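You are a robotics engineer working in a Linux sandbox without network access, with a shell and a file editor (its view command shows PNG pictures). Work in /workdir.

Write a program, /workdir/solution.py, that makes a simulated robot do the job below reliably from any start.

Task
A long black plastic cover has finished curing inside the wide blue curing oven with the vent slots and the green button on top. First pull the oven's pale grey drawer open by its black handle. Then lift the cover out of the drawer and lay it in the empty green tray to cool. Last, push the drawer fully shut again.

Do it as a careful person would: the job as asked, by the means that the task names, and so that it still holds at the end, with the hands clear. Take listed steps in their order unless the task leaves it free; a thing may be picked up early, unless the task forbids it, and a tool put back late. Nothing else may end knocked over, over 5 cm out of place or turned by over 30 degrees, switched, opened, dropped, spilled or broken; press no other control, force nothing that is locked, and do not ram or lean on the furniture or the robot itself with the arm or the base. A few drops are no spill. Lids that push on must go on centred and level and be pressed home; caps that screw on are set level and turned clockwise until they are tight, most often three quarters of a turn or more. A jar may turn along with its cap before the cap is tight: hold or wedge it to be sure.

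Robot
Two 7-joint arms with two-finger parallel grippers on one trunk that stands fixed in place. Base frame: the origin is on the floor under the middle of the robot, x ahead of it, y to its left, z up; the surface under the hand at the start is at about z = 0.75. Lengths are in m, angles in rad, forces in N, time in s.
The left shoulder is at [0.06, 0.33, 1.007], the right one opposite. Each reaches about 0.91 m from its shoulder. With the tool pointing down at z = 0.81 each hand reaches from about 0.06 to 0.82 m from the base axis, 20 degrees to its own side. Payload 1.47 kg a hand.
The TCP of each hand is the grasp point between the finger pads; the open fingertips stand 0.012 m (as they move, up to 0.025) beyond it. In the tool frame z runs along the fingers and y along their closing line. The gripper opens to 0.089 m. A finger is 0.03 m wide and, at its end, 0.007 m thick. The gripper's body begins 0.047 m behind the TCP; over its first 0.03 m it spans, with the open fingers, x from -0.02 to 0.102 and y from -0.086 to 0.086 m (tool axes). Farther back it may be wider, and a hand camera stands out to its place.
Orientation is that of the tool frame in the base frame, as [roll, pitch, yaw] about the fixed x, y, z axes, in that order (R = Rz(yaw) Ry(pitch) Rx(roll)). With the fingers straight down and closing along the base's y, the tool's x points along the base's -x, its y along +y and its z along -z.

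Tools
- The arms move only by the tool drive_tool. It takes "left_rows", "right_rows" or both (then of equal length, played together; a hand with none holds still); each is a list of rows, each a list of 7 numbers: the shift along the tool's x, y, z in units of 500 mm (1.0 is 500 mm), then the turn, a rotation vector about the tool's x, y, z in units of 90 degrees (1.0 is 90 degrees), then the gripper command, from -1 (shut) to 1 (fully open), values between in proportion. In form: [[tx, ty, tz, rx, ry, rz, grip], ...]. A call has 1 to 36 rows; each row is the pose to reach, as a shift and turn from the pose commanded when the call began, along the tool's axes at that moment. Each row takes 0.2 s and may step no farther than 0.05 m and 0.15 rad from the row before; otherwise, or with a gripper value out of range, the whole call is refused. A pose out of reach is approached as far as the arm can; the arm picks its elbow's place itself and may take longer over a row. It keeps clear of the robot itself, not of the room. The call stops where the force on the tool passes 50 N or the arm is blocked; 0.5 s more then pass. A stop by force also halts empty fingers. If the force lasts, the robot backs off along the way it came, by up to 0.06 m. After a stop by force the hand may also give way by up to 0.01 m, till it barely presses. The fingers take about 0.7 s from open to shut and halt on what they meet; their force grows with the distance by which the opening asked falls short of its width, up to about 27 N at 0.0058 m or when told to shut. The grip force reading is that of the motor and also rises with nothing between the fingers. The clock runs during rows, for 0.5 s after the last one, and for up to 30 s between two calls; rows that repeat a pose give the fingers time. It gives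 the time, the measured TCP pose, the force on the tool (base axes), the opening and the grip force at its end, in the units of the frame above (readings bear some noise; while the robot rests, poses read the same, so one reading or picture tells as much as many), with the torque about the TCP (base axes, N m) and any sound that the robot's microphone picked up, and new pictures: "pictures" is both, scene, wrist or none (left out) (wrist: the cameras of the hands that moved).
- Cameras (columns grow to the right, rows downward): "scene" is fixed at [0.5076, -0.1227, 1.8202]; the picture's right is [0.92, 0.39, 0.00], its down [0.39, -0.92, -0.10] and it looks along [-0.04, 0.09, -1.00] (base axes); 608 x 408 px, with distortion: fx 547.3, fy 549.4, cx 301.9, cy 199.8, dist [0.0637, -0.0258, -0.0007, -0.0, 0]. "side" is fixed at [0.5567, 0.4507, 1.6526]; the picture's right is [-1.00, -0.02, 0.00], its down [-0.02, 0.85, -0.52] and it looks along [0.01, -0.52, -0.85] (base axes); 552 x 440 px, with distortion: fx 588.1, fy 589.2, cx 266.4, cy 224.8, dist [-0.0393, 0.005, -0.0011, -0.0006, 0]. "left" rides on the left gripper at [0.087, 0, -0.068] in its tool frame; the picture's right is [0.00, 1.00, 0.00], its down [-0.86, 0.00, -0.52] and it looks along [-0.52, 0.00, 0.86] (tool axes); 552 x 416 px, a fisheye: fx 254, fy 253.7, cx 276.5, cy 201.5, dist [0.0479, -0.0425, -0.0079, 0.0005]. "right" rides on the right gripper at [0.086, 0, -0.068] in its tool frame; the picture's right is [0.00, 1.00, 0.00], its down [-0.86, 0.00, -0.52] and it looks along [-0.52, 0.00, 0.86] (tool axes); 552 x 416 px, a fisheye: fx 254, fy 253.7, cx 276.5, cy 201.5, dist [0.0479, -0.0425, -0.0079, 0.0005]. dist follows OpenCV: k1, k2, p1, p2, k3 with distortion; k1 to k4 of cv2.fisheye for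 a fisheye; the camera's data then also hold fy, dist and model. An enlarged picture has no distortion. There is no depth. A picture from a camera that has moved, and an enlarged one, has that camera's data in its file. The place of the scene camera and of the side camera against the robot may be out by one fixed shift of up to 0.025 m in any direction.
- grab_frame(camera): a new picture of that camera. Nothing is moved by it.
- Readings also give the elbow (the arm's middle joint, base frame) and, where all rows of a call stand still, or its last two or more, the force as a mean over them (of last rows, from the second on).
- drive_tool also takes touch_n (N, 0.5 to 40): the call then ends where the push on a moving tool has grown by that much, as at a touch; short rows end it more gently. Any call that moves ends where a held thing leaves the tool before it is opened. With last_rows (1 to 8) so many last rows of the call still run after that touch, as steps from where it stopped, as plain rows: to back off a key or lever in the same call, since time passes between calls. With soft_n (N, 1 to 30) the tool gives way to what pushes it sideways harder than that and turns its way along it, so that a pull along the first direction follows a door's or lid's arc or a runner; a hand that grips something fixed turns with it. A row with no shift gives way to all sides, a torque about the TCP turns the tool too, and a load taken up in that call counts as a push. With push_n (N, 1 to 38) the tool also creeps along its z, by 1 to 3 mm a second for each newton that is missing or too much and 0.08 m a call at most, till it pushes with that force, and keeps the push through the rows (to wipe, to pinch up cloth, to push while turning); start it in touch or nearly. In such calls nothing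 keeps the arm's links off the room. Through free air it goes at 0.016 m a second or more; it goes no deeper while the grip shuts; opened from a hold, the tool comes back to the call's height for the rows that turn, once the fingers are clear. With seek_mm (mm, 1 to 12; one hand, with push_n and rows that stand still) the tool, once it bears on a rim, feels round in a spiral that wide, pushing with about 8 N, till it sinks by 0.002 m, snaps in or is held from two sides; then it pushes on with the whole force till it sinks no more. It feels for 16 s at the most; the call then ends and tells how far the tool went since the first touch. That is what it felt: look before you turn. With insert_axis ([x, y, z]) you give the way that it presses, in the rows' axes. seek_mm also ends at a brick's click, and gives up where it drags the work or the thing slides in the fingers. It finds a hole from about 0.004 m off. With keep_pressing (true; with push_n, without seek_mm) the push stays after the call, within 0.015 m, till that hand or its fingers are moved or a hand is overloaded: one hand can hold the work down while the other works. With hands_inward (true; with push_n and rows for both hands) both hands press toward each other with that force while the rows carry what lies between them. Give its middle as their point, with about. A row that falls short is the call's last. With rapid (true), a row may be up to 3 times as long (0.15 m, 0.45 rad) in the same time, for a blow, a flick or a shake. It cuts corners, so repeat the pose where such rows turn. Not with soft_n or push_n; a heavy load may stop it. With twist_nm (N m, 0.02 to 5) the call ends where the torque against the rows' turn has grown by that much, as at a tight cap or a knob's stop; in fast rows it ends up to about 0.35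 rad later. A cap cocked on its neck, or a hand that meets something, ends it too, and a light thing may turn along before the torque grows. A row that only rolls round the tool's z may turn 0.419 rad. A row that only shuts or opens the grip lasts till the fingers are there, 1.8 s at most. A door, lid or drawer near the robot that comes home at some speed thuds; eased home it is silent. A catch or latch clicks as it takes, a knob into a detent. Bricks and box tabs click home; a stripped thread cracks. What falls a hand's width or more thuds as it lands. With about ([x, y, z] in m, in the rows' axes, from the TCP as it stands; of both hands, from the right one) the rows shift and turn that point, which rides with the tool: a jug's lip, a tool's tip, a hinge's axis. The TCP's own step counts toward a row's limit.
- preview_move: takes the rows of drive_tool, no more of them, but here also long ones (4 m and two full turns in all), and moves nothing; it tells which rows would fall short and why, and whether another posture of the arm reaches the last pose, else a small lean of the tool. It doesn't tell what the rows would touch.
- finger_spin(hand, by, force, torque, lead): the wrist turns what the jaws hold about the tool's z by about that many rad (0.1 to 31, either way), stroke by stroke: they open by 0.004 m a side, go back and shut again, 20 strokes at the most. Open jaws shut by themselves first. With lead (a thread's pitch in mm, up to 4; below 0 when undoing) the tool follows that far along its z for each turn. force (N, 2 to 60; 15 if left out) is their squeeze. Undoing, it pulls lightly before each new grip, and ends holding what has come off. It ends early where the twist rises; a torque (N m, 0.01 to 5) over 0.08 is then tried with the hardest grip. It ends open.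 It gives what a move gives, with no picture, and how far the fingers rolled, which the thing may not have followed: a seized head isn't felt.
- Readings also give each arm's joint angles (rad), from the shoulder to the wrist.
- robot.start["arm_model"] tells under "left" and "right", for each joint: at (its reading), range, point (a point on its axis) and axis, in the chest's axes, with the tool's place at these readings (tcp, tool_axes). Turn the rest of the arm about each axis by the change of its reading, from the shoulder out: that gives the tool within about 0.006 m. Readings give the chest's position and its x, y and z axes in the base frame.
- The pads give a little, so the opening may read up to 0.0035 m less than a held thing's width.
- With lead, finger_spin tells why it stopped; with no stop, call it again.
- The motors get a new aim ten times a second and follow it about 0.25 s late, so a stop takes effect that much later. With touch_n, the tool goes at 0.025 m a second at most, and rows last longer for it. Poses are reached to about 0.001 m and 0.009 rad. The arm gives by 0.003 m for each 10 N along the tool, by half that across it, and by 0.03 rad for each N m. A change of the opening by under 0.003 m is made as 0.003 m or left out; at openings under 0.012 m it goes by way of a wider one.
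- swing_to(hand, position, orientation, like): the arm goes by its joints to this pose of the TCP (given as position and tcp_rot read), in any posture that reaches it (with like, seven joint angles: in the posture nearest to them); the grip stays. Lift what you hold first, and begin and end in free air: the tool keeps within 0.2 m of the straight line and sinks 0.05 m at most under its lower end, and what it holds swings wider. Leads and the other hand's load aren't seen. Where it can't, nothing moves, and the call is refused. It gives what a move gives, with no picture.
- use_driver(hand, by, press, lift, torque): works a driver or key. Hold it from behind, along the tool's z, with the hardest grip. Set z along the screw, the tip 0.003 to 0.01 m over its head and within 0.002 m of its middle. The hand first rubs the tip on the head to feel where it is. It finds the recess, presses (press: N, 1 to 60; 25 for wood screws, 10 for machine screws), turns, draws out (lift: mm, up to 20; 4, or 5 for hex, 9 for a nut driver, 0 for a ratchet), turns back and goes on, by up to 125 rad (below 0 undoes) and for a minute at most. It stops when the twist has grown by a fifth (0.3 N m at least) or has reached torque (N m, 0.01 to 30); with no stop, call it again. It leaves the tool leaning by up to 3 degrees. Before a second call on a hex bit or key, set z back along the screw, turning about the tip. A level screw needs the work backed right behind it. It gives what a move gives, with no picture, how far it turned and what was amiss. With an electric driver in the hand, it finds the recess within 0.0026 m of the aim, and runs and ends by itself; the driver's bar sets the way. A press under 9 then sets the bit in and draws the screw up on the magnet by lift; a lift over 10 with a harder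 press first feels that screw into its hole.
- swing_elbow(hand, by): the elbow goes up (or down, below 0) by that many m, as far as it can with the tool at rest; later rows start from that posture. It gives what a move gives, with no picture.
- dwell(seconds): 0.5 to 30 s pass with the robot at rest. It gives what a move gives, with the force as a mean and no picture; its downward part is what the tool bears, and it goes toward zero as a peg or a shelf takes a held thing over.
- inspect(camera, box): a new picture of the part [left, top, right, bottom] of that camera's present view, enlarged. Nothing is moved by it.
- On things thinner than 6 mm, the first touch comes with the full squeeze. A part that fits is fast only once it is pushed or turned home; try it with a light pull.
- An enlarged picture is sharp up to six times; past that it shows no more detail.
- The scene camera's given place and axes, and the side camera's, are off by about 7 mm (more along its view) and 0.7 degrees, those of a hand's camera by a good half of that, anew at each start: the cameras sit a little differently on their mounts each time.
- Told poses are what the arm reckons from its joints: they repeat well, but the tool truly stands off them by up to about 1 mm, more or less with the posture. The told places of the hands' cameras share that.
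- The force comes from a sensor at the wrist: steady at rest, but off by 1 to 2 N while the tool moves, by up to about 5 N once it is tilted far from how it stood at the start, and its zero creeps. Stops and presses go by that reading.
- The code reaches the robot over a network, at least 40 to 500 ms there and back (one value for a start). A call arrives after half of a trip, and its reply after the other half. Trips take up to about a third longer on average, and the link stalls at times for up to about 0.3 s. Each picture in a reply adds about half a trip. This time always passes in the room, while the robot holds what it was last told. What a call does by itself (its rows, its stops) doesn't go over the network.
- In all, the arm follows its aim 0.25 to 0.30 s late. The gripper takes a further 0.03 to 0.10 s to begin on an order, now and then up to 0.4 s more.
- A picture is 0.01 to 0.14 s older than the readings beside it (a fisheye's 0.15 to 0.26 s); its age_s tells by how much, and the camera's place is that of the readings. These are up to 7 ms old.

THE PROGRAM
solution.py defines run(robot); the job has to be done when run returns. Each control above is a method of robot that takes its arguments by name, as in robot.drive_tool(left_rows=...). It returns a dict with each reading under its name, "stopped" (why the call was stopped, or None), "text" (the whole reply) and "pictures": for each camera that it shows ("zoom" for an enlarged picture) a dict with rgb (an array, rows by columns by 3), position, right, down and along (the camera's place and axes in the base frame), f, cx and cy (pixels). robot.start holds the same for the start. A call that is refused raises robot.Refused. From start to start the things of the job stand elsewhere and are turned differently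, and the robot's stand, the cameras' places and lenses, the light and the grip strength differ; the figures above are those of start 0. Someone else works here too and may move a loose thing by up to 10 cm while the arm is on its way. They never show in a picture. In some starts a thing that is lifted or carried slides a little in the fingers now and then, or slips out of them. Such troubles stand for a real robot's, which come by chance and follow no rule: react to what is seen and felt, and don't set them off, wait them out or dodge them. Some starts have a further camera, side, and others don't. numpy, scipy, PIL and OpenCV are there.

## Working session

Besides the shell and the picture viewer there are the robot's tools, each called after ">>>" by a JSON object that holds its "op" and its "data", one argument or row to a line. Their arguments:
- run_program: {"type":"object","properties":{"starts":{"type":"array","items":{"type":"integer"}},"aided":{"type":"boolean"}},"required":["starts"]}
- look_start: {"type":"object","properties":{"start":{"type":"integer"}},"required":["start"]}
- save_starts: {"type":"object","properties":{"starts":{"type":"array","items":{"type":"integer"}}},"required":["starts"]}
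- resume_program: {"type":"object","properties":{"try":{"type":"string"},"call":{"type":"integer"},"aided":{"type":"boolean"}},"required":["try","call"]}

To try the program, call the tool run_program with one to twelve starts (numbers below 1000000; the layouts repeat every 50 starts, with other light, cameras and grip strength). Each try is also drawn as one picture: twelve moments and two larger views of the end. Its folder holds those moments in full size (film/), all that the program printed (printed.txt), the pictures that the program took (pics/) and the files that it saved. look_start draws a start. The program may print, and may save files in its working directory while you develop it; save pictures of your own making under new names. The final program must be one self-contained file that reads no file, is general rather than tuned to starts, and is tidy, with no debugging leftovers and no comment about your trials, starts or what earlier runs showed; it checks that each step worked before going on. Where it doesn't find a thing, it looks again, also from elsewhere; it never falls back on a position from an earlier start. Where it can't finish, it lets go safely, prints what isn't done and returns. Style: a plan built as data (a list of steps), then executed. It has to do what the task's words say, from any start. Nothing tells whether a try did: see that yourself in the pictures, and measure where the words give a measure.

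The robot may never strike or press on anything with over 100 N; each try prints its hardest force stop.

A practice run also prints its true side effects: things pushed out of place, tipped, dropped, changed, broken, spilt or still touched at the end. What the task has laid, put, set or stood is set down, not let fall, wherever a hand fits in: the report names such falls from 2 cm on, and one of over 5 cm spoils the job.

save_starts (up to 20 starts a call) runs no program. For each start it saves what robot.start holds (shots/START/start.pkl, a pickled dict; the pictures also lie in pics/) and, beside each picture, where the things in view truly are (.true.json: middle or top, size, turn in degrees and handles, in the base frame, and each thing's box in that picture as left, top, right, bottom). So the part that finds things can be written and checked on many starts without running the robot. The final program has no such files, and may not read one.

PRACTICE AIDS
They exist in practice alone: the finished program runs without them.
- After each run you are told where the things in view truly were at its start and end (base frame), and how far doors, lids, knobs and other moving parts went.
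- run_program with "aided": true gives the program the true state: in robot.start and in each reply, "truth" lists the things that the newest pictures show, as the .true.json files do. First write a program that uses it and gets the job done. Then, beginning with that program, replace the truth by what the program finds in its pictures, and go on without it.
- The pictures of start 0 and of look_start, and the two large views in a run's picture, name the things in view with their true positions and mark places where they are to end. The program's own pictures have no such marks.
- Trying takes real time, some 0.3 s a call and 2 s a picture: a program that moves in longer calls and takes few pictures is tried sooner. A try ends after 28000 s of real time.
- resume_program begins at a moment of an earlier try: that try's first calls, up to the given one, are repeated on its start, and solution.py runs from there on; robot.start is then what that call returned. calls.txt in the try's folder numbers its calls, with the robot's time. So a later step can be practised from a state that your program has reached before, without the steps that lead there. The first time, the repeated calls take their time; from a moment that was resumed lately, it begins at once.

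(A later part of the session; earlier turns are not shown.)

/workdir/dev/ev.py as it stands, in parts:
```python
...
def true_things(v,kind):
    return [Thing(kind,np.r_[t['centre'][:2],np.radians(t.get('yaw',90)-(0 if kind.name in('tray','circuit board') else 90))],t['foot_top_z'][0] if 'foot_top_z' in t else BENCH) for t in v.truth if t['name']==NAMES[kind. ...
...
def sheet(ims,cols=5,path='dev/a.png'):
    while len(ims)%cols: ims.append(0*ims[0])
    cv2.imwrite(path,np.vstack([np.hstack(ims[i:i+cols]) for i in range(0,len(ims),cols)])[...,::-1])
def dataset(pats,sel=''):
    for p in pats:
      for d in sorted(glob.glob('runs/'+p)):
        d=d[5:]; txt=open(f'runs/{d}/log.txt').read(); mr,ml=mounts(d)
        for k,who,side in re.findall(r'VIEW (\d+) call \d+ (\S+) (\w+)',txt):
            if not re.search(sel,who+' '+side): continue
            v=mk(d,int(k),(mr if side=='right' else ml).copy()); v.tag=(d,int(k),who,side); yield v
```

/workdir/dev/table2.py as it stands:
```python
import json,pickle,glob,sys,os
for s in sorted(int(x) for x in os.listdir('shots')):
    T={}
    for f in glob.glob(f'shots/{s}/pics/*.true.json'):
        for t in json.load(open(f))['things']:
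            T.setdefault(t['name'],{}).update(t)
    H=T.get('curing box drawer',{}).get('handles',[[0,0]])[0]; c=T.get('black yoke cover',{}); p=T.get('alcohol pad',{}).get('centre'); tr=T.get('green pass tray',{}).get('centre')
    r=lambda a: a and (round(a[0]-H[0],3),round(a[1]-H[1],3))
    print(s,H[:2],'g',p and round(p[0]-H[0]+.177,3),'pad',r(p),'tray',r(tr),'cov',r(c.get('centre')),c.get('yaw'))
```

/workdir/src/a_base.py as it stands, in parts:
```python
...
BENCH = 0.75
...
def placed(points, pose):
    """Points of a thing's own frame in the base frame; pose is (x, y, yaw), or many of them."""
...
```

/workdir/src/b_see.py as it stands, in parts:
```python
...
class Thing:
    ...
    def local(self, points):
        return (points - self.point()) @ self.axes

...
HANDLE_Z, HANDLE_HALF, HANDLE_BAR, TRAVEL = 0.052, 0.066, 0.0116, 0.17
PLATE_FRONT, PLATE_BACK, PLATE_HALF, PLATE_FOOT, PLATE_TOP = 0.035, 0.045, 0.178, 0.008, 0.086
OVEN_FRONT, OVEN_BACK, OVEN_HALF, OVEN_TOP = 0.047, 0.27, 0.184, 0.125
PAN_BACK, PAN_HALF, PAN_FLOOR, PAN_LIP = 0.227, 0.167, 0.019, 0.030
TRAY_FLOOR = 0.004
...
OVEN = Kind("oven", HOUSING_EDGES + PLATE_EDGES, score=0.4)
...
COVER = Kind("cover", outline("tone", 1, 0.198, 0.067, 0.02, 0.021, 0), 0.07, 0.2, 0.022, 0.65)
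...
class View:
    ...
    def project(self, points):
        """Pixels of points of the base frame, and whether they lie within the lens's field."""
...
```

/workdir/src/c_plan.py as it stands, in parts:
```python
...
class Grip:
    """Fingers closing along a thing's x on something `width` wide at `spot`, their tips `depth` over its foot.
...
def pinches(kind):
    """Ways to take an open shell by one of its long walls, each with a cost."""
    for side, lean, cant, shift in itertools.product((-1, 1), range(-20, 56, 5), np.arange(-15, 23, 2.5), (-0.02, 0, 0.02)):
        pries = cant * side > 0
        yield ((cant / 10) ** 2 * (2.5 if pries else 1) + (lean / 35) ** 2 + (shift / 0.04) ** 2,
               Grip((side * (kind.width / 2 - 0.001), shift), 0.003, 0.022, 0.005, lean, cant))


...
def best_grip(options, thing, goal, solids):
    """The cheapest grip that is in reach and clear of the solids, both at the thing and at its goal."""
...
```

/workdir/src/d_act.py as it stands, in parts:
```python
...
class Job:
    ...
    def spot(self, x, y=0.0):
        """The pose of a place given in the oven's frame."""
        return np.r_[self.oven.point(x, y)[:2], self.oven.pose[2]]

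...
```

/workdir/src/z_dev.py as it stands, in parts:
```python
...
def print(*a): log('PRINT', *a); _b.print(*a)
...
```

```bash
cd /workdir && cat src/b_see.py
```

```text
# ---------------------------------------------------------------- what the things look like

@dataclass
class Edge:
    """Points of an edge, the way it runs, the way `cue` rises across it, and whence it is seen."""
    cue: str
    points: np.ndarray
    along: np.ndarray
    rising: np.ndarray
    facing: np.ndarray


def straight(cue, start, end, count, rising, facing=Z):
    points = np.linspace(start, end, count)
    return Edge(cue, points, *(np.tile(v, (count, 1)) for v in (unit(points[-1] - points[0]), rising, facing)))


def outline(cue, sign, length, width, corner, top, foot=None, taper=0.0):
    """The sides of a rounded rectangle that is long in y; `sign` is 1 where the cue is higher outside.

    With `foot` it is the silhouette: the top of the far sides and the foot, set in by `taper`, of the near ones.
    """
    edges = []
    for out, run, depth, span in ((X, Y, width, length), (Y, X, length, width)):
        reach = span / 2 - corner
        for n in (out, -out):
            for z, inset, facing in ([(top, 0, Z)] if foot is None else [(top, 0, -n), (foot, taper, n)]):
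                middle = n * (depth / 2 - inset) + z * Z
                edges.append(straight(cue, middle - reach * run, middle + reach * run,
                                      int(reach / 0.008) + 3, sign * n, facing))
    return edges


def disc(cue, radius, z):
    """The four quarters of a circle inside which the cue is higher."""
    edges = []
    for angles in np.linspace(0, 2 * np.pi, 16, endpoint=False).reshape(4, 4):
        out = np.c_[np.cos(angles), np.sin(angles), 0 * angles]
        edges.append(Edge(cue, radius * out + z * Z, np.cross(Z, out), -out, np.tile(Z, (4, 1))))
    return edges


@dataclass
class Kind:
    """A kind of thing: its edges in its own frame (z from its foot) and its size."""
    name: str
    edges: list
    width: float = 0.0
    length: float = 0.0
    height: float = 0.0
    score: float = 0.5

    @property
    def period(self):
        """The least turn, in degrees, after which it looks the same."""
        return 90 if self.width == self.length else 180

    @property
    def footprint(self):
        """Half sizes of the ground that it takes up, alone and with the fingers at its sides."""
        return np.array([(self.width / 2, self.length / 2), (self.width / 2 + 0.0135, 0.016)])


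@dataclass(eq=False)
class Thing:
    kind: Kind
    pose: np.ndarray
    foot: float = BENCH

    def point(self, x=0.0, y=0.0, z=0.0):
        return placed(np.array([[x, y, z + self.foot]]), self.pose)[0]

    @property
    def axes(self):
        return turn(Z, np.degrees(self.pose[2]))

    def local(self, points):
        return (points - self.point()) @ self.axes

    def corners(self, margin=0.0):
        return rectangle(self.kind.footprint[0] + margin, self.pose) + self.foot * Z

    def rim(self):
        corners = self.corners()
        return np.concatenate([np.linspace(a, b, 30) for a, b in zip(corners, np.roll(corners, 1, 0))])

    def solid(self):
        x, y = self.kind.width / 2, self.kind.length / 2
        return self, (-x, -y), (x, y), self.kind.height


# The oven's frame lies on the bench under the middle of the shut handle, x into the oven.
HANDLE_Z, HANDLE_HALF, HANDLE_BAR, TRAVEL = 0.052, 0.066, 0.0116, 0.17
PLATE_FRONT, PLATE_BACK, PLATE_HALF, PLATE_FOOT, PLATE_TOP = 0.035, 0.045, 0.178, 0.008, 0.086
OVEN_FRONT, OVEN_BACK, OVEN_HALF, OVEN_TOP = 0.047, 0.27, 0.184, 0.125
PAN_BACK, PAN_HALF, PAN_FLOOR, PAN_LIP = 0.227, 0.167, 0.019, 0.030
TRAY_FLOOR = 0.004

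HOUSING_EDGES = (
    [straight("tone", (OVEN_FRONT, -0.08, z), (OVEN_FRONT, 0.08, z), 10, s * Z, -X) for z, s in ((0.095, 1), (0.114, -1))]
    + [straight("tone", (OVEN_FRONT, s * 0.094, 0.1), (OVEN_FRONT, s * 0.094, 0.109), 4, -s * Y, -X) for s in (-1, 1)]
    + [straight("blue", (0.07, s * OVEN_HALF, OVEN_TOP), (0.2, s * OVEN_HALF, OVEN_TOP), 8, -s * Y, -s * Y) for s in (-1, 1)])
PLATE_EDGES = (
    [straight("tone", (PLATE_FRONT, -0.16, PLATE_FOOT), (PLATE_FRONT, 0.16, PLATE_FOOT), 16, Z, -X),
     straight("tone", (PLATE_BACK, -0.16, PLATE_TOP), (PLATE_BACK, 0.16, PLATE_TOP), 16, -X)]
    + [straight("tone", (PLATE_FRONT, s * PLATE_HALF, 0.018), (PLATE_FRONT, s * PLATE_HALF, 0.076), 7, -s * Y, -X) for s in (-1, 1)])

OVEN = Kind("oven", HOUSING_EDGES + PLATE_EDGES, score=0.4)
DRAWER = Kind("drawer", PLATE_EDGES)
COVER = Kind("cover", outline("tone", 1, 0.198, 0.067, 0.02, 0.021, 0), 0.07, 0.2, 0.022, 0.65)
TRAY = Kind("tray", outline("green", -1, 0.312, 0.152, 0.015, 0.03, 0), 0.15, 0.31, 0.03, 0.35)
PAD = Kind("pad", outline("tone", -1, 0.121, 0.06, 0.008, 0.012), 0.06, 0.12, 0.014, 0.6)
LAMP = Kind("lamp head", disc("tone", 0.02, 0.051) + outline("tone", 1, 0.057, 0.057, 0.01, 0.044, 0, 0.0015),
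            0.056, 0.056, 0.056, 0.4)
SPONGE = Kind("sponge", outline("green", -1, 0.089, 0.059, 0.01, 0.031, 0.024), 0.06, 0.09, 0.031)
BOARD = Kind("circuit board", outline("green", -1, 0.269, 0.096, 0.03, 0.005), 0.096, 0.27, 0.025, 0.35)
BRUSH = Kind("brush", [edge for cue in ("warm", "tone") for edge in outline(cue, -1, 0.096, 0.0365, 0.012, 0.032, 0.019)],
             0.036, 0.096, 0.034)


# ---------------------------------------------------------------- seeing

class View:
    """One picture of a hand's camera. `mount` is that camera's shared error of place and axes."""

    def __init__(self, reply, side, mount):
        picture = reply["pictures"][side]
        self.mount = mount
        self.told = (np.array(picture["position"], float), np.c_[picture["right"], picture["down"], picture["along"]])
        self.focal = np.array([picture["f"], picture["fy"]])
        self.centre = np.array([picture["cx"], picture["cy"]])
        self.lens = np.array(picture["dist"][:4])
        rgb = cv2.GaussianBlur(picture["rgb"].astype(np.float32), (0, 0), 0.8)
        grey = rgb.mean(2)
        plain = rgb[(np.ptp(rgb, axis=2) < 0.25 * grey) & (grey > 20) & (grey < 230)]
        red, green, blue = np.moveaxis(np.log(rgb * (plain.mean() / plain.mean(0)) + 12), 2, 0)
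        self.cues = {"tone": np.log(grey + 12), "green": 2 * (green - np.maximum(red, blue)),
                     "blue": 1.5 * (blue - red), "warm": 1.5 * (red - blue)}
        self.tool = np.array(reply[side + "_position"]), Rotation.from_euler("xyz", reply[side + "_tcp_rot"]).as_matrix()
        self.free = np.ones(grey.shape, np.uint8)
        fingers, body = gripper_boxes(max(reply[side + "_width"], 0))
        for box in fingers + body[:8]:
            self.hide(box @ self.tool[1].T + self.tool[0])

    def hide(self, points):
        """Disregard the part of the picture that a solid with these corners fills."""
        pixels, ahead = self.project(points)
        if ahead.sum() > 2:
            hull = cv2.convexHull(pixels[ahead].astype(np.int32))
            cv2.fillConvexPoly(self.free, hull, 0)
            cv2.polylines(self.free, [hull], True, 0, 24)

    @property
    def eye(self):
        return self.told[0] + self.told[1] @ self.mount[:3]

    def project(self, points):
        """Pixels of points of the base frame, and whether they lie within the lens's field."""
        local = (points - self.eye) @ (self.told[1] @ Rotation.from_rotvec(self.mount[3:]).as_matrix())
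        radius = np.hypot(local[..., 0], local[..., 1]) + 1e-9
        angle = np.arctan2(radius, local[..., 2])
        bent = np.minimum(angle, 1.3)
        bent = bent * np.polyval([*self.lens[::-1], 1], bent * bent)
        return local[..., :2] * (bent / radius)[..., None] * self.focal + self.centre, angle < 1.3

    def shows(self, pixels):
        column, row = np.moveaxis(np.rint(pixels).astype(int), -1, 0)
        rows, columns = self.free.shape
        inside = (column > 2) & (column < columns - 3) & (row > 2) & (row < rows - 3)
        inside &= np.hypot(column - self.centre[0], row - self.centre[1]) < 1.04 * self.focal[0]
        return inside & (self.free[row.clip(0, rows - 1), column.clip(0, columns - 1)] > 0)

    def sample(self, cue, pixels):
        return map_coordinates(self.cues[cue], [pixels[..., 1], pixels[..., 0]], order=1, mode="nearest")

    def faces(self, points, facing):
        return ((self.eye - points) * facing).sum(-1) > 0


def match(views, kind, poses, foot, spread):
    """How well the kind's edges show at each pose, from -1 to 1; an edge no view shows counts as 0."""
    turns = poses * (0, 0, 1)
    total, weight = np.zeros(len(poses)), np.zeros(len(poses))
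    for edge in kind.edges:
        points = placed(edge.points + foot * Z, poses)
        rising, facing = placed(edge.rising, turns), placed(edge.facing, turns)
        rise, seen, due = 0.0, 0.0, 0.0
        for view in views:
            high, low = (view.project(points + s * spread * rising)[0] for s in (1, -1))
            faces = view.faces(points, facing)
            good = faces & view.shows(high) & view.shows(low)
            rise += (np.tanh((view.sample(edge.cue, high) - view.sample(edge.cue, low)) / 0.35) * good).sum(1)
            seen += good.sum(1)
            due += faces.mean(1) / len(views)
        total += due * rise / np.maximum(seen, 0.6 * len(edge.points))
        weight += due
    return total / weight


def search(views, kind, middle, reach, yaws, foot=BENCH, step=0.008, count=1, trust=0.0):
    """Up to `count` things of this kind within `reach` (x, y) of `middle` (x, y, yaw), best first.

    `trust` is the score that a pose gains by agreeing with `middle`.
    """
    def rate(poses, *spreads):
        agreement = np.exp(-(((poses - middle) / (0.008, 0.008, 0.15)) ** 2).sum(1))
        return np.mean([match(views, kind, poses, foot, spread) for spread in spreads], 0) + trust * agreement

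    ticks = [step * np.arange(-round(r / step), round(r / step) + 1) for r in reach]
    centres = placed(np.array(list(itertools.product(*ticks, [0]))), middle)
    poses = np.array([centres + (0, 0, middle[2] + yaw) for yaw in np.radians(yaws)])
    scores = np.array([rate(layer, 0.8 * step) for layer in poses])
    leaders = scores.max(0).argsort()[-16 * count:]
    seeds = poses[scores.argmax(0)[leaders], leaders]
    nudges = np.array(list(itertools.product((-1, 0, 1), repeat=3))) * (step / 2, step / 2, 0.07)
    for size in (1, 0.7, 0.5, 0.3, 0.15):
        near = seeds[:, None] + size * nudges
        scores = rate(near.reshape(-1, 3), 0.0015, 0.004).reshape(len(seeds), -1)
        seeds = near[np.arange(len(seeds)), scores.argmax(1)]
    things = []
    for score, pose in sorted(zip(scores.max(1), seeds), key=lambda entry: -entry[0]):
        if score > kind.score and all(np.hypot(*(pose - thing.pose)[:2]) > 0.8 * kind.width for thing in things):
            things.append(Thing(kind, pose, foot))
    return things[:count]


def edge_pixels(view, thing, span):
    """Where the thing's edges really lie in a view: model points, pixels, normals and pixels per metre."""
    parts = []
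    steps = np.linspace(-1, 1, 41)
    for edge in thing.kind.edges:
        own = edge.points + thing.foot * Z
        points = placed(own, thing.pose)
        along, rising, facing = (v @ thing.axes.T for v in (edge.along, edge.rising, edge.facing))
        pixels = view.project(points)[0]
        normal = unit(view.project(points + 1e-3 * along)[0] - pixels)[:, ::-1] * (1, -1)
        normal *= np.sign(((view.project(points + 1e-3 * rising)[0] - pixels) * normal).sum(1))[:, None]
        scale = view.focal[0] / np.linalg.norm(points - view.eye, axis=1)
        line = pixels[:, None] + (np.maximum(2, span * scale)[:, None] * steps)[..., None] * normal[:, None]
        high, low = (view.sample(edge.cue, line + s * normal[:, None]) for s in (0.7, -0.7))
        slope = np.exp(high / 2) - np.exp(low / 2) if edge.cue == "tone" else high - low
        peak = (slope * np.exp(-0.5 * steps ** 2)).argmax(1)
        at = np.arange(len(peak)), peak
        good = (peak > 0) & (peak < len(steps) - 1) & ((high - low)[at] > 0.06)
        good &= view.shows(line[at]) & view.faces(points, facing)
        parts.append([own[good], line[at][good], normal[good], scale[good]])
    return [np.concatenate(column) for column in zip(*parts)]


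def refine(views, things, blocks, spans=(0.003, 0.002, 0.002)):
    """Adjust `blocks` (things' poses, cameras' mounts) in place till the things' edges fit the views."""
    stiffness = np.concatenate([(20, 20, 2) if len(b) == 3 else (150, 150, 150, 100, 100, 100) for b in blocks])
    prior = np.concatenate([b if len(b) == 3 else np.zeros(6) for b in blocks])
    for span in spans:
        seen = [(view, thing, *edge_pixels(view, thing, span)) for view in views for thing in things]

        def misses():
            return np.concatenate([((view.project(placed(own, thing.pose))[0] - pixels) * normal).sum(1) / scale * 1e3
                                   for view, thing, own, pixels, normal, scale in seen])

        miss, slopes = misses(), []
        for block in blocks:
            for i in range(len(block)):
                block[i] += 1e-5
                slopes.append((misses() - miss) / 1e-5)
                block[i] -= 1e-5
        slopes, change = np.array(slopes).T, np.zeros(len(prior))
        offset = np.concatenate(blocks) - prior
        for softness in (400 * span, 300 * span, 300 * span):
            weighted = slopes.T / (1 + ((miss + slopes @ change) / softness) ** 2)
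            change = -np.linalg.solve(weighted @ slopes + np.diag(stiffness ** 2), weighted @ miss + stiffness ** 2 * offset)
        for block, part in zip(blocks, np.split(change, np.cumsum([len(b) for b in blocks])[:-1])):
            block += part


class BenchMap:
    """A grid that tells where the bench is bare and how high things stand; unknown ones count as tall as wide."""
    CELL, TALL = 0.002, 0.12

    def __init__(self, views, things, oven):
        self.origin = oven.point()[:2] - (0.62, 0.5)
        cells = self.cells = np.moveaxis(np.indices((340, 450)), 0, -1) * self.CELL + self.origin
        points = np.dstack([cells, np.full(cells.shape[:2], BENCH)])
        busy, weight = 1.6e-3, 1e-3
        for view in views:
            pixels = view.project(points)[0]
            off = np.linalg.norm(cells - view.eye[:2], axis=2)
            seen = view.shows(pixels) & (off < 0.3)
            tone, green, warm = (cv2.medianBlur(view.sample(cue, pixels), 5) for cue in ("tone", "green", "warm"))
            tone = cv2.morphologyEx(tone, cv2.MORPH_OPEN, np.ones((3, 3)))
            rough = cv2.morphologyEx(tone, cv2.MORPH_GRADIENT, np.ones((5, 5)))
            unlike = np.max([rough / 0.42, green / 0.25, abs(warm) / 0.35, (np.median(tone[seen]) - tone) / 0.75], 0)
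            trust = seen * np.exp(-(off / 0.13) ** 2)
            busy, weight = busy + unlike.clip(0, 1.6) * trust, weight + trust
        _, labels, stats, _ = cv2.connectedComponentsWithStats((busy > weight).astype(np.uint8))
        bare = ((labels == 0) | (stats[labels, cv2.CC_STAT_AREA] < 20)).astype(np.uint8)
        for thing in things:
            self.paint(bare, thing.corners(0.014), 1)
        bare = cv2.morphologyEx(bare, cv2.MORPH_OPEN, cv2.getStructuringElement(cv2.MORPH_ELLIPSE, (17, 17)))
        _, labels, stats, _ = cv2.connectedComponentsWithStats(bare)
        unknown = (labels != 1 + stats[1:, cv2.CC_STAT_AREA].argmax()).astype(np.uint8)
        for front, half in ((PLATE_FRONT - 0.025, OVEN_HALF), (-HANDLE_BAR / 2, HANDLE_HALF)):
            self.paint(unknown, np.array([oven.point(x, y) for x in (front, OVEN_BACK) for y in (-half, half)]), 1)
        _, labels, stats, _ = cv2.connectedComponentsWithStats(unknown)
        self.clutter = unknown * np.minimum(np.sqrt(stats[labels, cv2.CC_STAT_AREA]) * self.CELL, self.TALL)

    def index(self, points):
        return np.rint((points[..., :2] - self.origin) / self.CELL).astype(int).clip(0, (339, 449))

    def paint(self, grid, corners, value):
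        cv2.fillConvexPoly(grid, cv2.convexHull(self.index(corners)[:, ::-1].astype(np.int32)), value)

    def heights(self, things):
        grid = np.zeros(self.clutter.shape, np.float32)
        for thing in sorted(things, key=lambda thing: thing.kind.height):
            self.paint(grid, thing.corners(), thing.kind.height)
        return np.maximum(grid, self.clutter.astype(np.float32))

    def under(self, grid, halves, axes):
        """For each cell, the grid's highest value under rectangles of these half sizes centred on it."""
        size = int(np.hypot(*halves.max(0)) / self.CELL) + 1
        offsets = np.moveaxis(np.indices((2 * size + 1,) * 2) - size, 0, -1) * self.CELL
        kernel = (abs(offsets @ axes[:2, :2])[:, :, None] <= halves).all(-1).any(-1)
        return cv2.dilate(grid, kernel.astype(np.uint8), borderValue=self.TALL)
```

```bash
cd /workdir && cat src/z_dev.py && cat dev/lg.sh dev/ctx.sh && ls dev && ls runs | tail -30 && python3 dev/table2.py 2>/dev/null | head -40
```

```text
# ======================= development logging
import pickle as _pickle, builtins as _b, sys as _sys, time as _time
_LOG = open('log.txt', 'w')
def log(*a): _b.print(*a, file=_LOG, flush=True)
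def print(*a): log('PRINT', *a); _b.print(*a)
np.set_printoptions(precision=4, suppress=True, linewidth=200)
_NAMES = {'oven':'curing box drawer','drawer':'curing box drawer','cover':'black yoke cover','tray':'green pass tray','pad':'alcohol pad','lamp head':'lamp head','sponge':'sponge','brush':'board brush','circuit board':'driver board'}
_TRUTH = []
def _callers():
    f = _sys._getframe(2); names = []
    while f and f.f_code.co_name != 'perform':
        if f.f_code.co_name not in ('drive', 'call', '<listcomp>', '<lambda>', 'wrapped'): names.append(f.f_code.co_name)
        f = f.f_back
    return '/'.join(names[::-1])
class _Robot:
    def __init__(s, r): s.r = r; s.start = r.start; s.Refused = r.Refused; s.n = 0; s.k = 0; s.last = r.start; _TRUTH.append(r.start.get('truth', []))
    def __getattr__(s, name):
        def call(**kw):
            L = getattr(s.r, name)(**kw); s.n += 1
            if L.get('pictures'):
                _pickle.dump({**s.last, **L}, open(f'v{s.k:02d}.pkl', 'wb')); log(f'VIEW {s.k} call {s.n}', _callers(), kw.get('camera')); s.k += 1
                _TRUTH.append(L.get('truth', []))
            if name == 'drive_tool':
                s.last = L; h = 'left' if 'left_rows' in kw else 'right'
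                extra = [l for l in L['text'].split('\n') if not l.startswith(('left_', 'right_', 'chest', 'time_s', 'right joints', 'left joints', 'stopped'))]
                log(f'  {s.n}', L['time_s'], _callers(), L[h + '_position'], 'F', L[h + '_ft_force'], 'w', L[h + '_width'], (L['stopped'] or '')[:75], extra or '')
            return L
        return call
def _err(th):
    for T in _TRUTH[::-1]:
        c = [t for t in T if t['name'] == _NAMES[th.kind.name] and 'centre' in t]
        if not c: continue
        if th.kind in (OVEN, DRAWER): return np.round(np.r_[(th.pose[:2] - (np.array(c[0]['handles'][0][:2]) + [c[0]['now'] * (th.kind is OVEN), 0])) * 1e3, np.degrees(th.pose[2])], 1)
        t = min(c, key=lambda t: np.hypot(*(th.pose[:2] - t['centre'][:2]))); per = 90 if th.kind is LAMP else 180
        if th.kind is LAMP and np.hypot(*(th.pose[:2] - t['centre'][:2])) > .03 and T is not _TRUTH[0]: continue
        return np.round(np.r_[(th.pose[:2] - t['centre'][:2]) * 1e3, (np.degrees(th.pose[2]) - (t.get('yaw', 90) - (0 if th.kind in (TRAY, BOARD) else 90)) + per / 2) % per - per / 2], 1)
_search, _refine, _best_grip, _best_route, _run = search, refine, best_grip, best_route, run
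def search(views, kind, *a, **k):
    t0 = _time.time(); r = shown = _search(views, kind, *a, **k)
    if not r: shown = [replace(t, kind=kind) for t in _search(views, replace(kind, score=-1), *a, **k)][:1]
    sc = lambda t: round(float(sum(match(views, kind, t.pose[None], t.foot, x)[0] for x in (.0015, .004)) / 2), 2)
    log('SEARCH', _callers(), kind.name, len(views), '' if r else 'NONE', [(sc(t), None if _err(t) is None else int(np.hypot(*_err(t)[:2]))) for t in shown], f'{_time.time() - t0:.1f}s')
    return r
def refine(views, things, blocks, *a):
    _refine(views, things, blocks, *a)
    log('FIT', [(t.kind.name, t.pose.round(4).tolist(), None if _err(t) is None else _err(t).tolist()) for t in things if any(t.pose is b for b in blocks)], [(b * 1e3).round(1).tolist() for b in blocks if len(b) == 6])
def best_grip(options, thing, goal, solids):
    t0 = _time.time(); g = _best_grip(options, thing, goal, solids)
    log('GRIP', g, g and (round(float(stretch(*g.at(thing))), 3), round(float(gripper_room(*g.at(thing), g.opening, solids).min()), 4)), f'{_time.time() - t0:.1f}s'); return g
def best_route(bench, thing, heights, ends, *a):
    r = _best_route(bench, thing, heights, ends, *a)
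    if len(ends) == 1:
        log('ROUTE', thing.kind.name, r[1].round(3).tolist(), round(float(r[2]), 3)); cv2.imwrite('map.png', (255 - heights * 2000).astype(np.uint8)[::-1, ::-1])
    return r
def run(robot): _run(_Robot(robot))
#!/bin/bash
# compact log: searches, fits, prints, stops
for d in "$@"; do echo "== $d"; grep -E '^(SEARCH|FIT|GRIP|ROUTE|PRINT)|stopped|\[.[a-z]' runs/$d/log.txt | sed -E "s/np.float64//g; s/'//g; s/\[-?[0-9.]+, -?[0-9.]+, -?[0-9.]+\], \[/[/g; s/stopped in row ([0-9]+) \(right hand\): the force on the tool changed by as much as/TOUCH/; s/, /,/g" | cut -c1-${W:-220}; done
#!/bin/bash
# context round the PRINT lines of a run: dir before after max
grep -B${2:-7} -A${3:-10} -m${4:-2} "^PRINT" runs/$1/log.txt | sed -E "s/np.float64//g; s/'//g; s/, /,/g; s/stopped in row ([0-9]+) \(right hand\)://; s/the force on the tool changed by as much as/TOUCH/; s/look_from\/travel\///; s/right hand out of reach,approached as far as the arm can//" | cut -c1-${W:-230}
a.png
aided1.py
aided2.py
b.png
b_see_old.py
cal.py
cam.py
ctx.sh
ev.py
explib.py
kin.py
lg.sh
log.py
m1.png
m2.png
m3.png
meas.py
meas2.py
meas3.py
mont.py
plan.py
t1.py
t10.py
t2.py
t3.py
t4.py
t5.py
t6.py
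t7.py
t8.py
t9.py
table.py
table2.py
tmp.py
tmp2.py
013_start21
014_start0
014_start15
014_start21
015_start51
015_start56
015_start64
015_start72
015_start73
015_start75
015_start76
015_start79
016_start52
016_start53
016_start54
016_start73
016_start76
016_start79
017_start56
017_start72
017_start76
017_start79
018_start57
018_start58
018_start59
018_start60
018_start62
018_start63
018_start70
018_start77
0 [0.803, -0.12] g -0.0 pad (-0.177, 0.07) tray (-0.433, 0.12) cov (0.129, -0.032) 68.0
1 [0.803, -0.02] g 0.072 pad (-0.105, 0.12) tray (-0.361, 0.17) cov (0.149, -0.046) -92.0
2 [0.803, -0.07] g -0.038 pad (-0.215, 0.12) tray (-0.471, 0.17) cov (0.122, -0.012) -74.0
3 [0.803, -0.02] g -0.056 pad (-0.233, 0.12) tray (-0.489, 0.17) cov (0.138, 0.01) 121.0
4 [0.803, -0.07] g -0.056 pad (-0.233, 0.12) tray (-0.489, 0.17) cov (0.115, 0.013) -85.0
5 [0.753, -0.02] g 0.057 pad (-0.12, 0.12) tray (-0.376, 0.17) cov (0.151, -0.036) -79.0
6 [0.803, -0.12] g 0.077 pad (-0.1, 0.12) tray (-0.356, 0.17) cov None None
7 [0.753, -0.02] g -0.0 pad (-0.177, 0.158) tray (-0.433, 0.208) cov (0.115, 0.047) 77.0
8 [0.803, -0.02] g None pad None tray None cov (0.11, -0.022) -85.0
9 [0.753, -0.07] g -0.0 pad (-0.177, 0.08) tray (-0.433, 0.13) cov (0.157, 0.043) -97.0
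10 [0.753, -0.02] g -0.0 pad (-0.177, 0.152) tray (-0.433, 0.202) cov (0.1, -0.048) 97.0
11 [0.753, -0.07] g -0.037 pad (-0.214, 0.12) tray (-0.47, 0.17) cov (0.142, 0.031) 75.0
12 [0.853, -0.12] g 0.0 pad (-0.177, 0.074) tray (-0.433, 0.124) cov (0.14, -0.031) 78.0
13 [0.753, -0.07] g -0.0 pad (-0.177, 0.072) tray (-0.433, 0.122) cov None None
14 [0.803, -0.02] g 0.031 pad (-0.146, 0.12) tray (-0.402, 0.17) cov (0.138, -0.041) 89.0
15 [0.753, -0.12] g -0.0 pad (-0.177, 0.085) tray (-0.433, 0.135) cov (0.145, 0.004) -87.0
16 [0.803, -0.12] g -0.0 pad (-0.177, 0.08) tray (-0.433, 0.13) cov None None
17 [0.803, -0.07] g 0.051 pad (-0.126, 0.12) tray (-0.382, 0.17) cov None None
18 [0.803, -0.02] g 0.042 pad (-0.135, 0.12) tray (-0.391, 0.17) cov (0.094, 0.021) 93.0
19 [0.803, -0.07] g -0.0 pad (-0.177, 0.081) tray (-0.433, 0.131) cov (0.122, 0.0) -90.0
20 [0.803, -0.02] g None pad None tray None cov None None
21 [0.753, -0.02] g 0.085 pad (-0.092, 0.12) tray (-0.348, 0.17) cov (0.174, -0.042) -98.0
22 [0.853, -0.12] g None pad None tray (-0.374, 0.17) cov (0.135, -0.014) -116.0
23 [0.853, -0.12] g 0.044 pad (-0.133, 0.12) tray (-0.389, 0.17) cov (0.094, -0.006) -92.0
24 [0.803, -0.02] g None pad None tray (-0.405, 0.17) cov None None
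25 [0.803, -0.07] g 0.065 pad (-0.112, 0.12) tray (-0.368, 0.17) cov (0.122, 0.0) -90.0
26 [0.803, -0.07] g 0.081 pad (-0.096, 0.12) tray (-0.352, 0.17) cov (0.137, -0.054) 123.0
27 [0.853, -0.02] g 0.023 pad (-0.154, 0.12) tray (-0.41, 0.17) cov (0.163, -0.032) -92.0
28 [0.803, -0.02] g -0.048 pad (-0.225, 0.12) tray (-0.481, 0.17) cov None None
29 [0.753, -0.07] g 0.084 pad (-0.093, 0.12) tray (-0.349, 0.17) cov (0.121, 0.034) -82.0
```

```bash
cd /workdir && ls runs/018_start77 | head -50 && W=200 dev/lg.sh 018_start77 | tail -30; cat dev/kin.py | head -60; cat dev/ev.py
```

```text
calls.txt
film
film.png
log.txt
pics
printed.txt
solution.py
v00.pkl
v01.pkl
v02.pkl
v03.pkl
v04.pkl
v05.pkl
v06.pkl
v07.pkl
== 018_start77
SEARCH survey/find_oven oven 1  [(0.61,7)] 0.7s
FIT [(oven,[1.6,-4.0,0.9])] [[0.1,-6.1,2.5,-7.5,3.6,-6.3]]
FIT [(oven,[0.6,0.3,0.0])] [[1.9,-5.3,1.8,-3.7,4.5,1.8]]
SEARCH survey/find_tray tray 4  [(0.51,1)] 2.8s
SEARCH survey circuit board 4  [(0.54,1)] 1.1s
SEARCH survey pad 4  [(0.84,0)] 1.3s
SEARCH survey sponge 4  [(0.86,1)] 2.2s
SEARCH survey brush 4  [(0.68,0)] 3.8s
SEARCH survey lamp head 4  [(0.58,0),(0.58,0)] 4.8s
FIT [(oven,[0.4,-0.0,-0.0]),(tray,[-0.4,-0.6,-0.2]),(circuit board,[1.6,0.3,0.3]),(pad,[-0.2,-0.5,0.0]),(sponge,[1.1,0.5,-0.2]),(brush,[0.1,-0.8,-0.1]),(lamp head,[-0.1,0.0,0.2]),(lamp head,[0.2,0.1,-
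FIT [] [[0.4,16.9,3.1,16.9,6.4,3.0]]
SEARCH move_cover/find_cover cover 1  [(0.8,1)] 0.3s
FIT [(cover,[0.5,-0.8,-1.0])] []
GRIP None None 0.6s
GRIP None None 0.0s
PRINT lay the cover in the green tray: no clear grip on the cover is in reach
PRINT Not done: lay the cover in the green tray
PRINT Not done: push the drawer shut
PRINT Not done: take the hand clear
import numpy as np,pickle
from scipy.spatial.transform import Rotation as Rot
from scipy.optimize import least_squares
class Arm:
    def __init__(s,start,hand):
        m=start['arm_model'][hand]; s.at=np.array(m['at']); s.rng=np.array(m['range']); s.pt=np.array(m['point']); s.ax=np.array(m['axis']); s.ax/=np.linalg.norm(s.ax,axis=1)[:,None]
        s.tcp=np.array(m['tcp']); s.R=np.array(m['tool_axes']).T; s.c=np.array(start['chest position'])
    def fk(s,q,full=False):
        R=np.eye(3);p=np.zeros(3);pts=[]
        for i in range(7):
            pts.append(R@s.pt[i]+p+s.c)
            Ri=Rot.from_rotvec(s.ax[i]*(q[i]-s.at[i])).as_matrix()
            p=p+R@(s.pt[i]-Ri@s.pt[i]); R=R@Ri
        out=(R@s.tcp+p+s.c,R@s.R)
        return out+(np.array(pts),) if full else out
    def ik(s,p,R,q0,w=0.003):
        def f(q):
            a,b=s.fk(q); return np.r_[a-p,0.3*Rot.from_matrix(b@R.T).as_rotvec(),w*(q-q0)]
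        r=least_squares(f,np.clip(q0,s.rng[:,0]+.04,s.rng[:,1]-.04),bounds=(s.rng[:,0]+.03,s.rng[:,1]-.03))
        return r.x,np.linalg.norm(r.fun[:3]),np.linalg.norm(r.fun[3:6])/.3
    def track(s,p,R,q,n=10):
        p0,R0=s.fk(q); rv=Rot.from_matrix(R0.T@R).as_rotvec()
        for t in np.linspace(0,1,n+1)[1:]:
            q,e,a=s.ik(p0+t*(p-p0),R0@Rot.from_rotvec(t*rv).as_matrix(),q)
        return q,e,a
def frame(z,x):
    z=np.array(z,float);z/=np.linalg.norm(z);x=np.array(x,float);x-=z*(x@z);x/=np.linalg.norm(x);return np.c_[x,np.cross(z,x),z]
import sys,pickle,glob,time,os
exec(open('src/a_base.py').read()+open('src/b_see.py').read()+open('src/c_plan.py').read())
np.set_printoptions(precision=3,suppress=True,linewidth=200)
def load(d,k): return pickle.load(open(f'runs/{d}/v{k:02d}.pkl','rb'))
def mk(d,k,mount=None):
    L=load(d,k); side=list(L['pictures'])[0]
    v=View(L,side,np.zeros(6) if mount is None else mount); v.rgb=L['pictures'][side]['rgb']; v.truth=L.get('truth',[]); return v
def draw(views,things,path='dev/a.png',cols=3,scale=1):
    ims=[]
    for v in views:
        im=(255*(v.rgb/255.)**.7).astype(np.uint8); im[v.free==0]=im[v.free==0]*.7
        im=cv2.resize(im,None,fx=scale,fy=scale,interpolation=cv2.INTER_CUBIC)
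        for th in things:
            for e in th.kind.edges:
                P=placed(e.points+th.foot*Z,th.pose); ok=v.faces(P,e.facing@th.axes.T)
                for u in (v.project(P)[0][ok]+.5)*scale-.5: cv2.circle(im,(int(u[0]*16),int(u[1]*16)),16,(255,0,0),-1,cv2.LINE_AA,4)
        ims.append(im)
    cols=min(cols,len(ims))
    while len(ims)%cols: ims.append(0*ims[0])
    cv2.imwrite(path,np.vstack([np.hstack(ims[i:i+cols]) for i in range(0,len(ims),cols)])[...,::-1])
import re
def mounts(d):
    M=re.findall(r'\[\[(-?[\d.]+(?:, -?[\d.]+){5})\]\]',open(f'runs/{d}/log.txt').read())
    M=[np.array(eval(m))*1e-3 for m in M]; return M[-2],M[-1]
NAMES={'oven':'curing box drawer','cover':'black yoke cover','tray':'green pass tray','pad':'alcohol pad','lamp head':'lamp head','sponge':'sponge','brush':'board brush','circuit board':'driver board'}
def true_things(v,kind):
    return [Thing(kind,np.r_[t['centre'][:2],np.radians(t.get('yaw',90)-(0 if kind.name in('tray','circuit board') else 90))],t['foot_top_z'][0] if 'foot_top_z' in t else BENCH) for t in v.truth if t['name']==NAMES[kind.name] and 'centre' in t]
def crop(v,th,size=70,out=260,things=None):
    c=v.project(th.point(0,0,th.kind.height/2))[0]; s=out/(2*size)
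    M=np.array([[s,0,out/2-s*c[0]],[0,s,out/2-s*c[1]]])
    im=cv2.warpAffine((255*(v.rgb/255.)**.55).astype(np.uint8),M,(out,out),flags=cv2.INTER_CUBIC)
    for t in things or [th]:
      for e in t.kind.edges:
        P=placed(e.points+t.foot*Z,t.pose); ok=v.faces(P,e.facing@t.axes.T)
        for u in v.project(P)[0][ok]@M[:,:2].T+M[:,2]: cv2.circle(im,(int(u[0]*16),int(u[1]*16)),20,(255,0,0),-1,cv2.LINE_AA,4)
    return im
def sheet(ims,cols=5,path='dev/a.png'):
    while len(ims)%cols: ims.append(0*ims[0])
    cv2.imwrite(path,np.vstack([np.hstack(ims[i:i+cols]) for i in range(0,len(ims),cols)])[...,::-1])
def dataset(pats,sel=''):
    for p in pats:
      for d in sorted(glob.glob('runs/'+p)):
        d=d[5:]; txt=open(f'runs/{d}/log.txt').read(); mr,ml=mounts(d)
        for k,who,side in re.findall(r'VIEW (\d+) call \d+ (\S+) (\w+)',txt):
            if not re.search(sel,who+' '+side): continue
            v=mk(d,int(k),(mr if side=='right' else ml).copy()); v.tag=(d,int(k),who,side); yield v
```

```bash
cd /workdir && cat > dev/feas.py <<'EOF'
exec(open('dev/ev.py').read())
def solids(oven,drawn):
    drawer = [(PLATE_FRONT, PLATE_BACK, PLATE_HALF, PLATE_TOP + 0.001),(-HANDLE_BAR / 2, PLATE_FRONT, HANDLE_HALF, HANDLE_Z + HANDLE_BAR / 2),(PLATE_BACK, PLATE_BACK + 0.008, PAN_HALF, PAN_LIP + 0.004),(PAN_BACK - 0.008, PAN_BACK, PAN_HALF, PAN_LIP + 0.004)]
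    return [(oven, (OVEN_FRONT, -OVEN_HALF - 0.005), (OVEN_BACK, OVEN_HALF + 0.005), OVEN_TOP + 0.004)]+[(oven, (f - drawn, -h), (b - drawn, h), t) for f, b, h, t in drawer]
def sample(rng):
    while True:
        x,y,a=rng.uniform(.09,.185),rng.uniform(-.058,.058),np.radians(rng.uniform(-35,35))
        e=.015*np.cos(a)+.08*abs(np.sin(a))+.02
        if x-e>.056 and x+e<.217: return x,y,a
def opts(leans,cants,shifts,opening=.022):
    for side,lean,cant,shift in itertools.product((-1,1),leans,cants,shifts):
        pries = cant * side > 0
        yield ((cant / 10) ** 2 * (2.5 if pries else 1) + (lean / 35) ** 2 + (shift / 0.04) ** 2, Grip((side * (.034), shift), 0.003, opening, 0.005, lean, cant))
if __name__=='__main__':
  sets={'now':list(pinches(COVER)),'s35':list(opts(range(-20,61,5),np.arange(-15,28,2.5),(-.035,-.02,0,.02))),'s65':list(opts(range(-20,61,5),np.arange(-15,28,2.5),(-.065,-.035,0,.02)))}
  for H in [(0.853,-.02),(0.853,-.07),(0.853,-.12),(.803,-.02)]:
    oven=Thing(OVEN,np.r_[H,0.]); goal=Thing(COVER,np.r_[H[0]-.41,H[1]+.17,0],BENCH+TRAY_FLOOR)
    for drawn in (.156,.17):
      rng=np.random.default_rng(0); S=[sample(rng) for _ in range(16)]
      res={k:sum(best_grip(o,Thing(COVER,np.r_[H[0]+x-drawn,H[1]+y,a],BENCH+PAN_FLOOR),goal,solids(oven,drawn)) is not None for x,y,a in S) for k,o in sets.items()}
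      print(H,drawn,res,flush=True)
EOF
OMP_NUM_THREADS=1 timeout 570 python3 dev/feas.py
```

```text
(0.853, -0.02) 0.156 {'now': 4, 's35': 6, 's65': 10}
(0.853, -0.02) 0.17 {'now': 7, 's35': 10, 's65': 14}
(0.853, -0.07) 0.156 {'now': 6, 's35': 8, 's65': 12}
(0.853, -0.07) 0.17 {'now': 9, 's35': 12, 's65': 16}
(0.853, -0.12) 0.156 {'now': 8, 's35': 10, 's65': 14}
(0.853, -0.12) 0.17 {'now': 11, 's35': 16, 's65': 16}
(0.803, -0.02) 0.156 {'now': 14, 's35': 16, 's65': 16}
(0.803, -0.02) 0.17 {'now': 16, 's35': 16, 's65': 16}
```

```bash
cd /workdir && cat > dev/feas2.py <<'EOF'
exec(open('dev/feas.py').read().split("if __name__")[0])
sets={'c30':list(opts(range(0,61,10),np.arange(0,31,2.5),(-.03,0),.018)),'c40':list(opts(range(0,61,10),np.arange(0,41,2.5),(-.03,0),.018)),'c30s65':list(opts(range(0,61,10),np.arange(0,31,2.5),(-.065,-.03,0),.018))}
for H in [(0.853,-.02),(0.853,-.12)]:
    oven=Thing(OVEN,np.r_[H,0.]); goal=Thing(COVER,np.r_[H[0]-.41,H[1]+.17,0],BENCH+TRAY_FLOOR)
    for drawn in (.156,.17):
      rng=np.random.default_rng(0); S=[sample(rng) for _ in range(16)]
      print(H,drawn)
      for x,y,a in S:
        G=[best_grip(o,Thing(COVER,np.r_[H[0]+x-drawn,H[1]+y,a],BENCH+PAN_FLOOR),goal,solids(oven,drawn)) for k,o in sets.items()]
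        print('  %.3f %+.3f %+3d'%(x,y,np.degrees(a)),[g and '%s s%d l%d c%d'%('NF'[g.spot[0]>0],g.spot[1]*1e3,g.lean,g.cant) for g in G],flush=True)
EOF
OMP_NUM_THREADS=1 timeout 570 python3 dev/feas2.py
```

```text
(0.853, -0.02) 0.156
  0.148 +0.027  +3 [None, 'F s-30 l20 c40', None]
  0.107 +0.042  +2 ['F s-30 l40 c27', 'F s-30 l40 c27', 'F s-65 l30 c25']
  0.159 +0.003 -13 [None, 'F s-30 l30 c32', 'F s-65 l30 c27']
  0.136 +0.045 +30 [None, None, None]
  0.124 +0.008 -12 ['F s-30 l40 c17', 'F s-30 l40 c17', 'F s-65 l40 c12']
  0.146 -0.019  -7 ['F s-30 l30 c30', 'F s-30 l30 c30', 'F s-65 l30 c25']
  0.122 -0.041  -3 ['F s-30 l30 c22', 'F s-30 l30 c22', 'F s-65 l20 c20']
  0.128 -0.035 -28 ['F s-30 l40 c2', 'F s-30 l40 c2', 'F s-30 l40 c2']
  0.145 -0.023 +12 [None, 'F s0 l10 c37', None]
  0.109 +0.051  -9 [None, None, 'F s-65 l40 c12']
  0.132 +0.053  +0 [None, 'F s-30 l30 c35', None]
  0.137 +0.003 +20 [None, 'F s-30 l10 c40', None]
  0.129 +0.027 +14 [None, 'F s-30 l10 c37', None]
  0.141 -0.007 +30 [None, 'F s0 l0 c40', 'N s-65 l10 c27']
  0.143 -0.028 -18 ['F s-30 l50 c15', 'F s-30 l50 c15', 'F s-65 l50 c10']
  0.117 +0.010  +3 ['F s-30 l20 c27', 'F s-30 l20 c27', 'F s-30 l20 c27']
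(0.853, -0.02) 0.17
  0.148 +0.027  +3 [None, 'F s-30 l20 c35', None]
  0.107 +0.042  +2 ['F s-30 l30 c22', 'F s-30 l30 c22', 'F s-65 l30 c20']
  0.159 +0.003 -13 ['N s0 l40 c5', 'N s0 l40 c5', 'N s0 l40 c5']
  0.136 +0.045 +30 [None, 'F s0 l0 c40', 'N s-65 l10 c25']
  0.124 +0.008 -12 ['F s-30 l50 c10', 'F s-30 l50 c10', 'F s-30 l50 c10']
  0.146 -0.019  -7 ['F s-30 l30 c22', 'F s-30 l30 c22', 'F s-65 l30 c20']
  0.122 -0.041  -3 ['F s-30 l30 c17', 'F s-30 l30 c17', 'F s-30 l30 c17']
  0.128 -0.035 -28 ['F s-30 l40 c0', 'F s-30 l40 c0', 'F s-30 l40 c0']
  0.145 -0.023 +12 [None, 'F s0 l10 c32', 'N s-65 l20 c15']
  0.109 +0.051  -9 ['F s-30 l40 c12', 'F s-30 l40 c12', 'F s-65 l40 c7']
  0.132 +0.053  +0 ['F s-30 l30 c30', 'F s-30 l30 c30', 'F s-65 l30 c27']
  0.137 +0.003 +20 [None, 'F s0 l10 c35', 'N s-65 l10 c17']
  0.129 +0.027 +14 [None, 'F s-30 l10 c35', None]
  0.141 -0.007 +30 [None, 'F s0 l0 c35', 'N s-65 l0 c20']
  0.143 -0.028 -18 ['F s-30 l50 c10', 'F s-30 l50 c10', 'F s-30 l50 c10']
  0.117 +0.010  +3 ['F s-30 l20 c25', 'F s-30 l20 c25', 'F s-65 l20 c22']
(0.853, -0.12) 0.156
  0.148 +0.027  +3 [None, 'F s0 l10 c32', None]
  0.107 +0.042  +2 ['F s-30 l20 c20', 'F s-30 l20 c20', 'F s-30 l20 c20']
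  0.159 +0.003 -13 ['N s0 l30 c7', 'N s0 l30 c7', 'N s0 l30 c7']
  0.136 +0.045 +30 [None, 'F s0 l0 c32', 'N s-65 l0 c20']
  0.124 +0.008 -12 ['F s-30 l40 c12', 'F s-30 l40 c12', 'F s-30 l40 c12']
  0.146 -0.019  -7 ['F s-30 l20 c27', 'F s-30 l20 c27', 'F s-65 l20 c25']
  0.122 -0.041  -3 ['F s-30 l20 c17', 'F s-30 l20 c17', 'F s-30 l20 c17']
  0.128 -0.035 -28 ['F s-30 l40 c0', 'F s-30 l40 c0', 'F s-30 l40 c0']
  0.145 -0.023 +12 [None, 'F s0 l0 c32', 'N s-65 l0 c12']
  0.109 +0.051  -9 ['F s-30 l30 c12', 'F s-30 l30 c12', 'F s-30 l30 c12']
  0.132 +0.053  +0 ['F s-30 l20 c27', 'F s-30 l20 c27', 'F s-65 l10 c25']
  0.137 +0.003 +20 ['F s0 l0 c30', 'F s0 l0 c30', 'N s-65 l0 c15']
  0.129 +0.027 +14 ['F s0 l0 c30', 'F s0 l0 c30', 'F s0 l0 c30']
  0.141 -0.007 +30 ['N s-30 l0 c15', 'N s-30 l0 c15', 'N s-30 l0 c15']
  0.143 -0.028 -18 ['F s-30 l50 c15', 'F s-30 l50 c15', 'F s-65 l50 c10']
  0.117 +0.010  +3 ['F s0 l20 c22', 'F s0 l20 c22', 'F s0 l20 c22']
(0.853, -0.12) 0.17
  0.148 +0.027  +3 ['F s0 l20 c27', 'F s0 l20 c27', 'N s-65 l20 c7']
  0.107 +0.042  +2 ['F s-30 l20 c17', 'F s-30 l20 c17', 'F s-30 l20 c17']
  0.159 +0.003 -13 ['N s0 l30 c5', 'N s0 l30 c5', 'N s0 l30 c5']
  0.136 +0.045 +30 ['F s0 l0 c30', 'F s0 l0 c30', 'N s-65 l0 c17']
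  0.124 +0.008 -12 ['F s-30 l40 c7', 'F s-30 l40 c7', 'F s-30 l40 c7']
  0.146 -0.019  -7 ['F s-30 l30 c20', 'F s-30 l30 c20', 'F s-65 l30 c17']
  0.122 -0.041  -3 ['F s-30 l20 c15', 'F s-30 l20 c15', 'F s-30 l20 c15']
  0.128 -0.035 -28 ['F s0 l40 c2', 'F s0 l40 c2', 'F s0 l40 c2']
  0.145 -0.023 +12 ['F s0 l0 c25', 'F s0 l0 c25', 'N s-65 l0 c10']
  0.109 +0.051  -9 ['F s-30 l40 c7', 'F s-30 l40 c7', 'F s-30 l40 c7']
  0.132 +0.053  +0 ['F s-30 l20 c22', 'F s-30 l20 c22', 'F s-65 l20 c20']
  0.137 +0.003 +20 ['F s0 l0 c25', 'F s0 l0 c25', 'N s-65 l0 c12']
  0.129 +0.027 +14 ['F s0 l0 c25', 'F s0 l0 c25', 'F s0 l0 c25']
  0.141 -0.007 +30 ['N s-30 l0 c12', 'N s-30 l0 c12', 'N s-30 l0 c12']
  0.143 -0.028 -18 ['F s-30 l50 c7', 'F s-30 l50 c7', 'F s-30 l50 c7']
  0.117 +0.010  +3 ['F s-30 l20 c17', 'F s-30 l20 c17', 'F s-30 l20 c17']
```

```bash
cd /workdir && cat > dev/tmp.py <<'EOF'
exec(open('dev/ev.py').read())
ims=[]
for v in dataset(['018_*','017_*'],'move_cover/(take|find_cover)'):
    T=true_things(v,COVER)
    if not T: continue
    th=T[0]
    # rectify at rim height into the cover's frame
    gx,gy=np.meshgrid(np.arange(-.11,.11,.0004),np.arange(-.045,.045,.0004))
    P=placed(np.c_[-gy.ravel(),-gx.ravel(),np.full(gx.size,th.foot+.022)],th.pose)
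    px=v.project(P)[0].reshape(*gx.shape,2).astype(np.float32)
    im=cv2.remap(v.rgb,px[...,0],px[...,1],cv2.INTER_CUBIC).astype(np.float32)
    m=np.percentile(im[60:-60,60:-60],97); im=(255*np.clip(im/m/1.2,0,1)**.9).astype(np.uint8)
    e=th.local(v.eye)
    if e[2]>.24: continue
    cv2.putText(im,'%s eye %.2f %.2f %.2f'%(v.tag[0][-2:],*e),(3,12),0,.45,(255,0,0),1); ims.append(im)
print(len(ims)); sheet(ims[:12],3)
EOF
OMP_NUM_THREADS=1 python3 dev/tmp.py
```

```text
6
```

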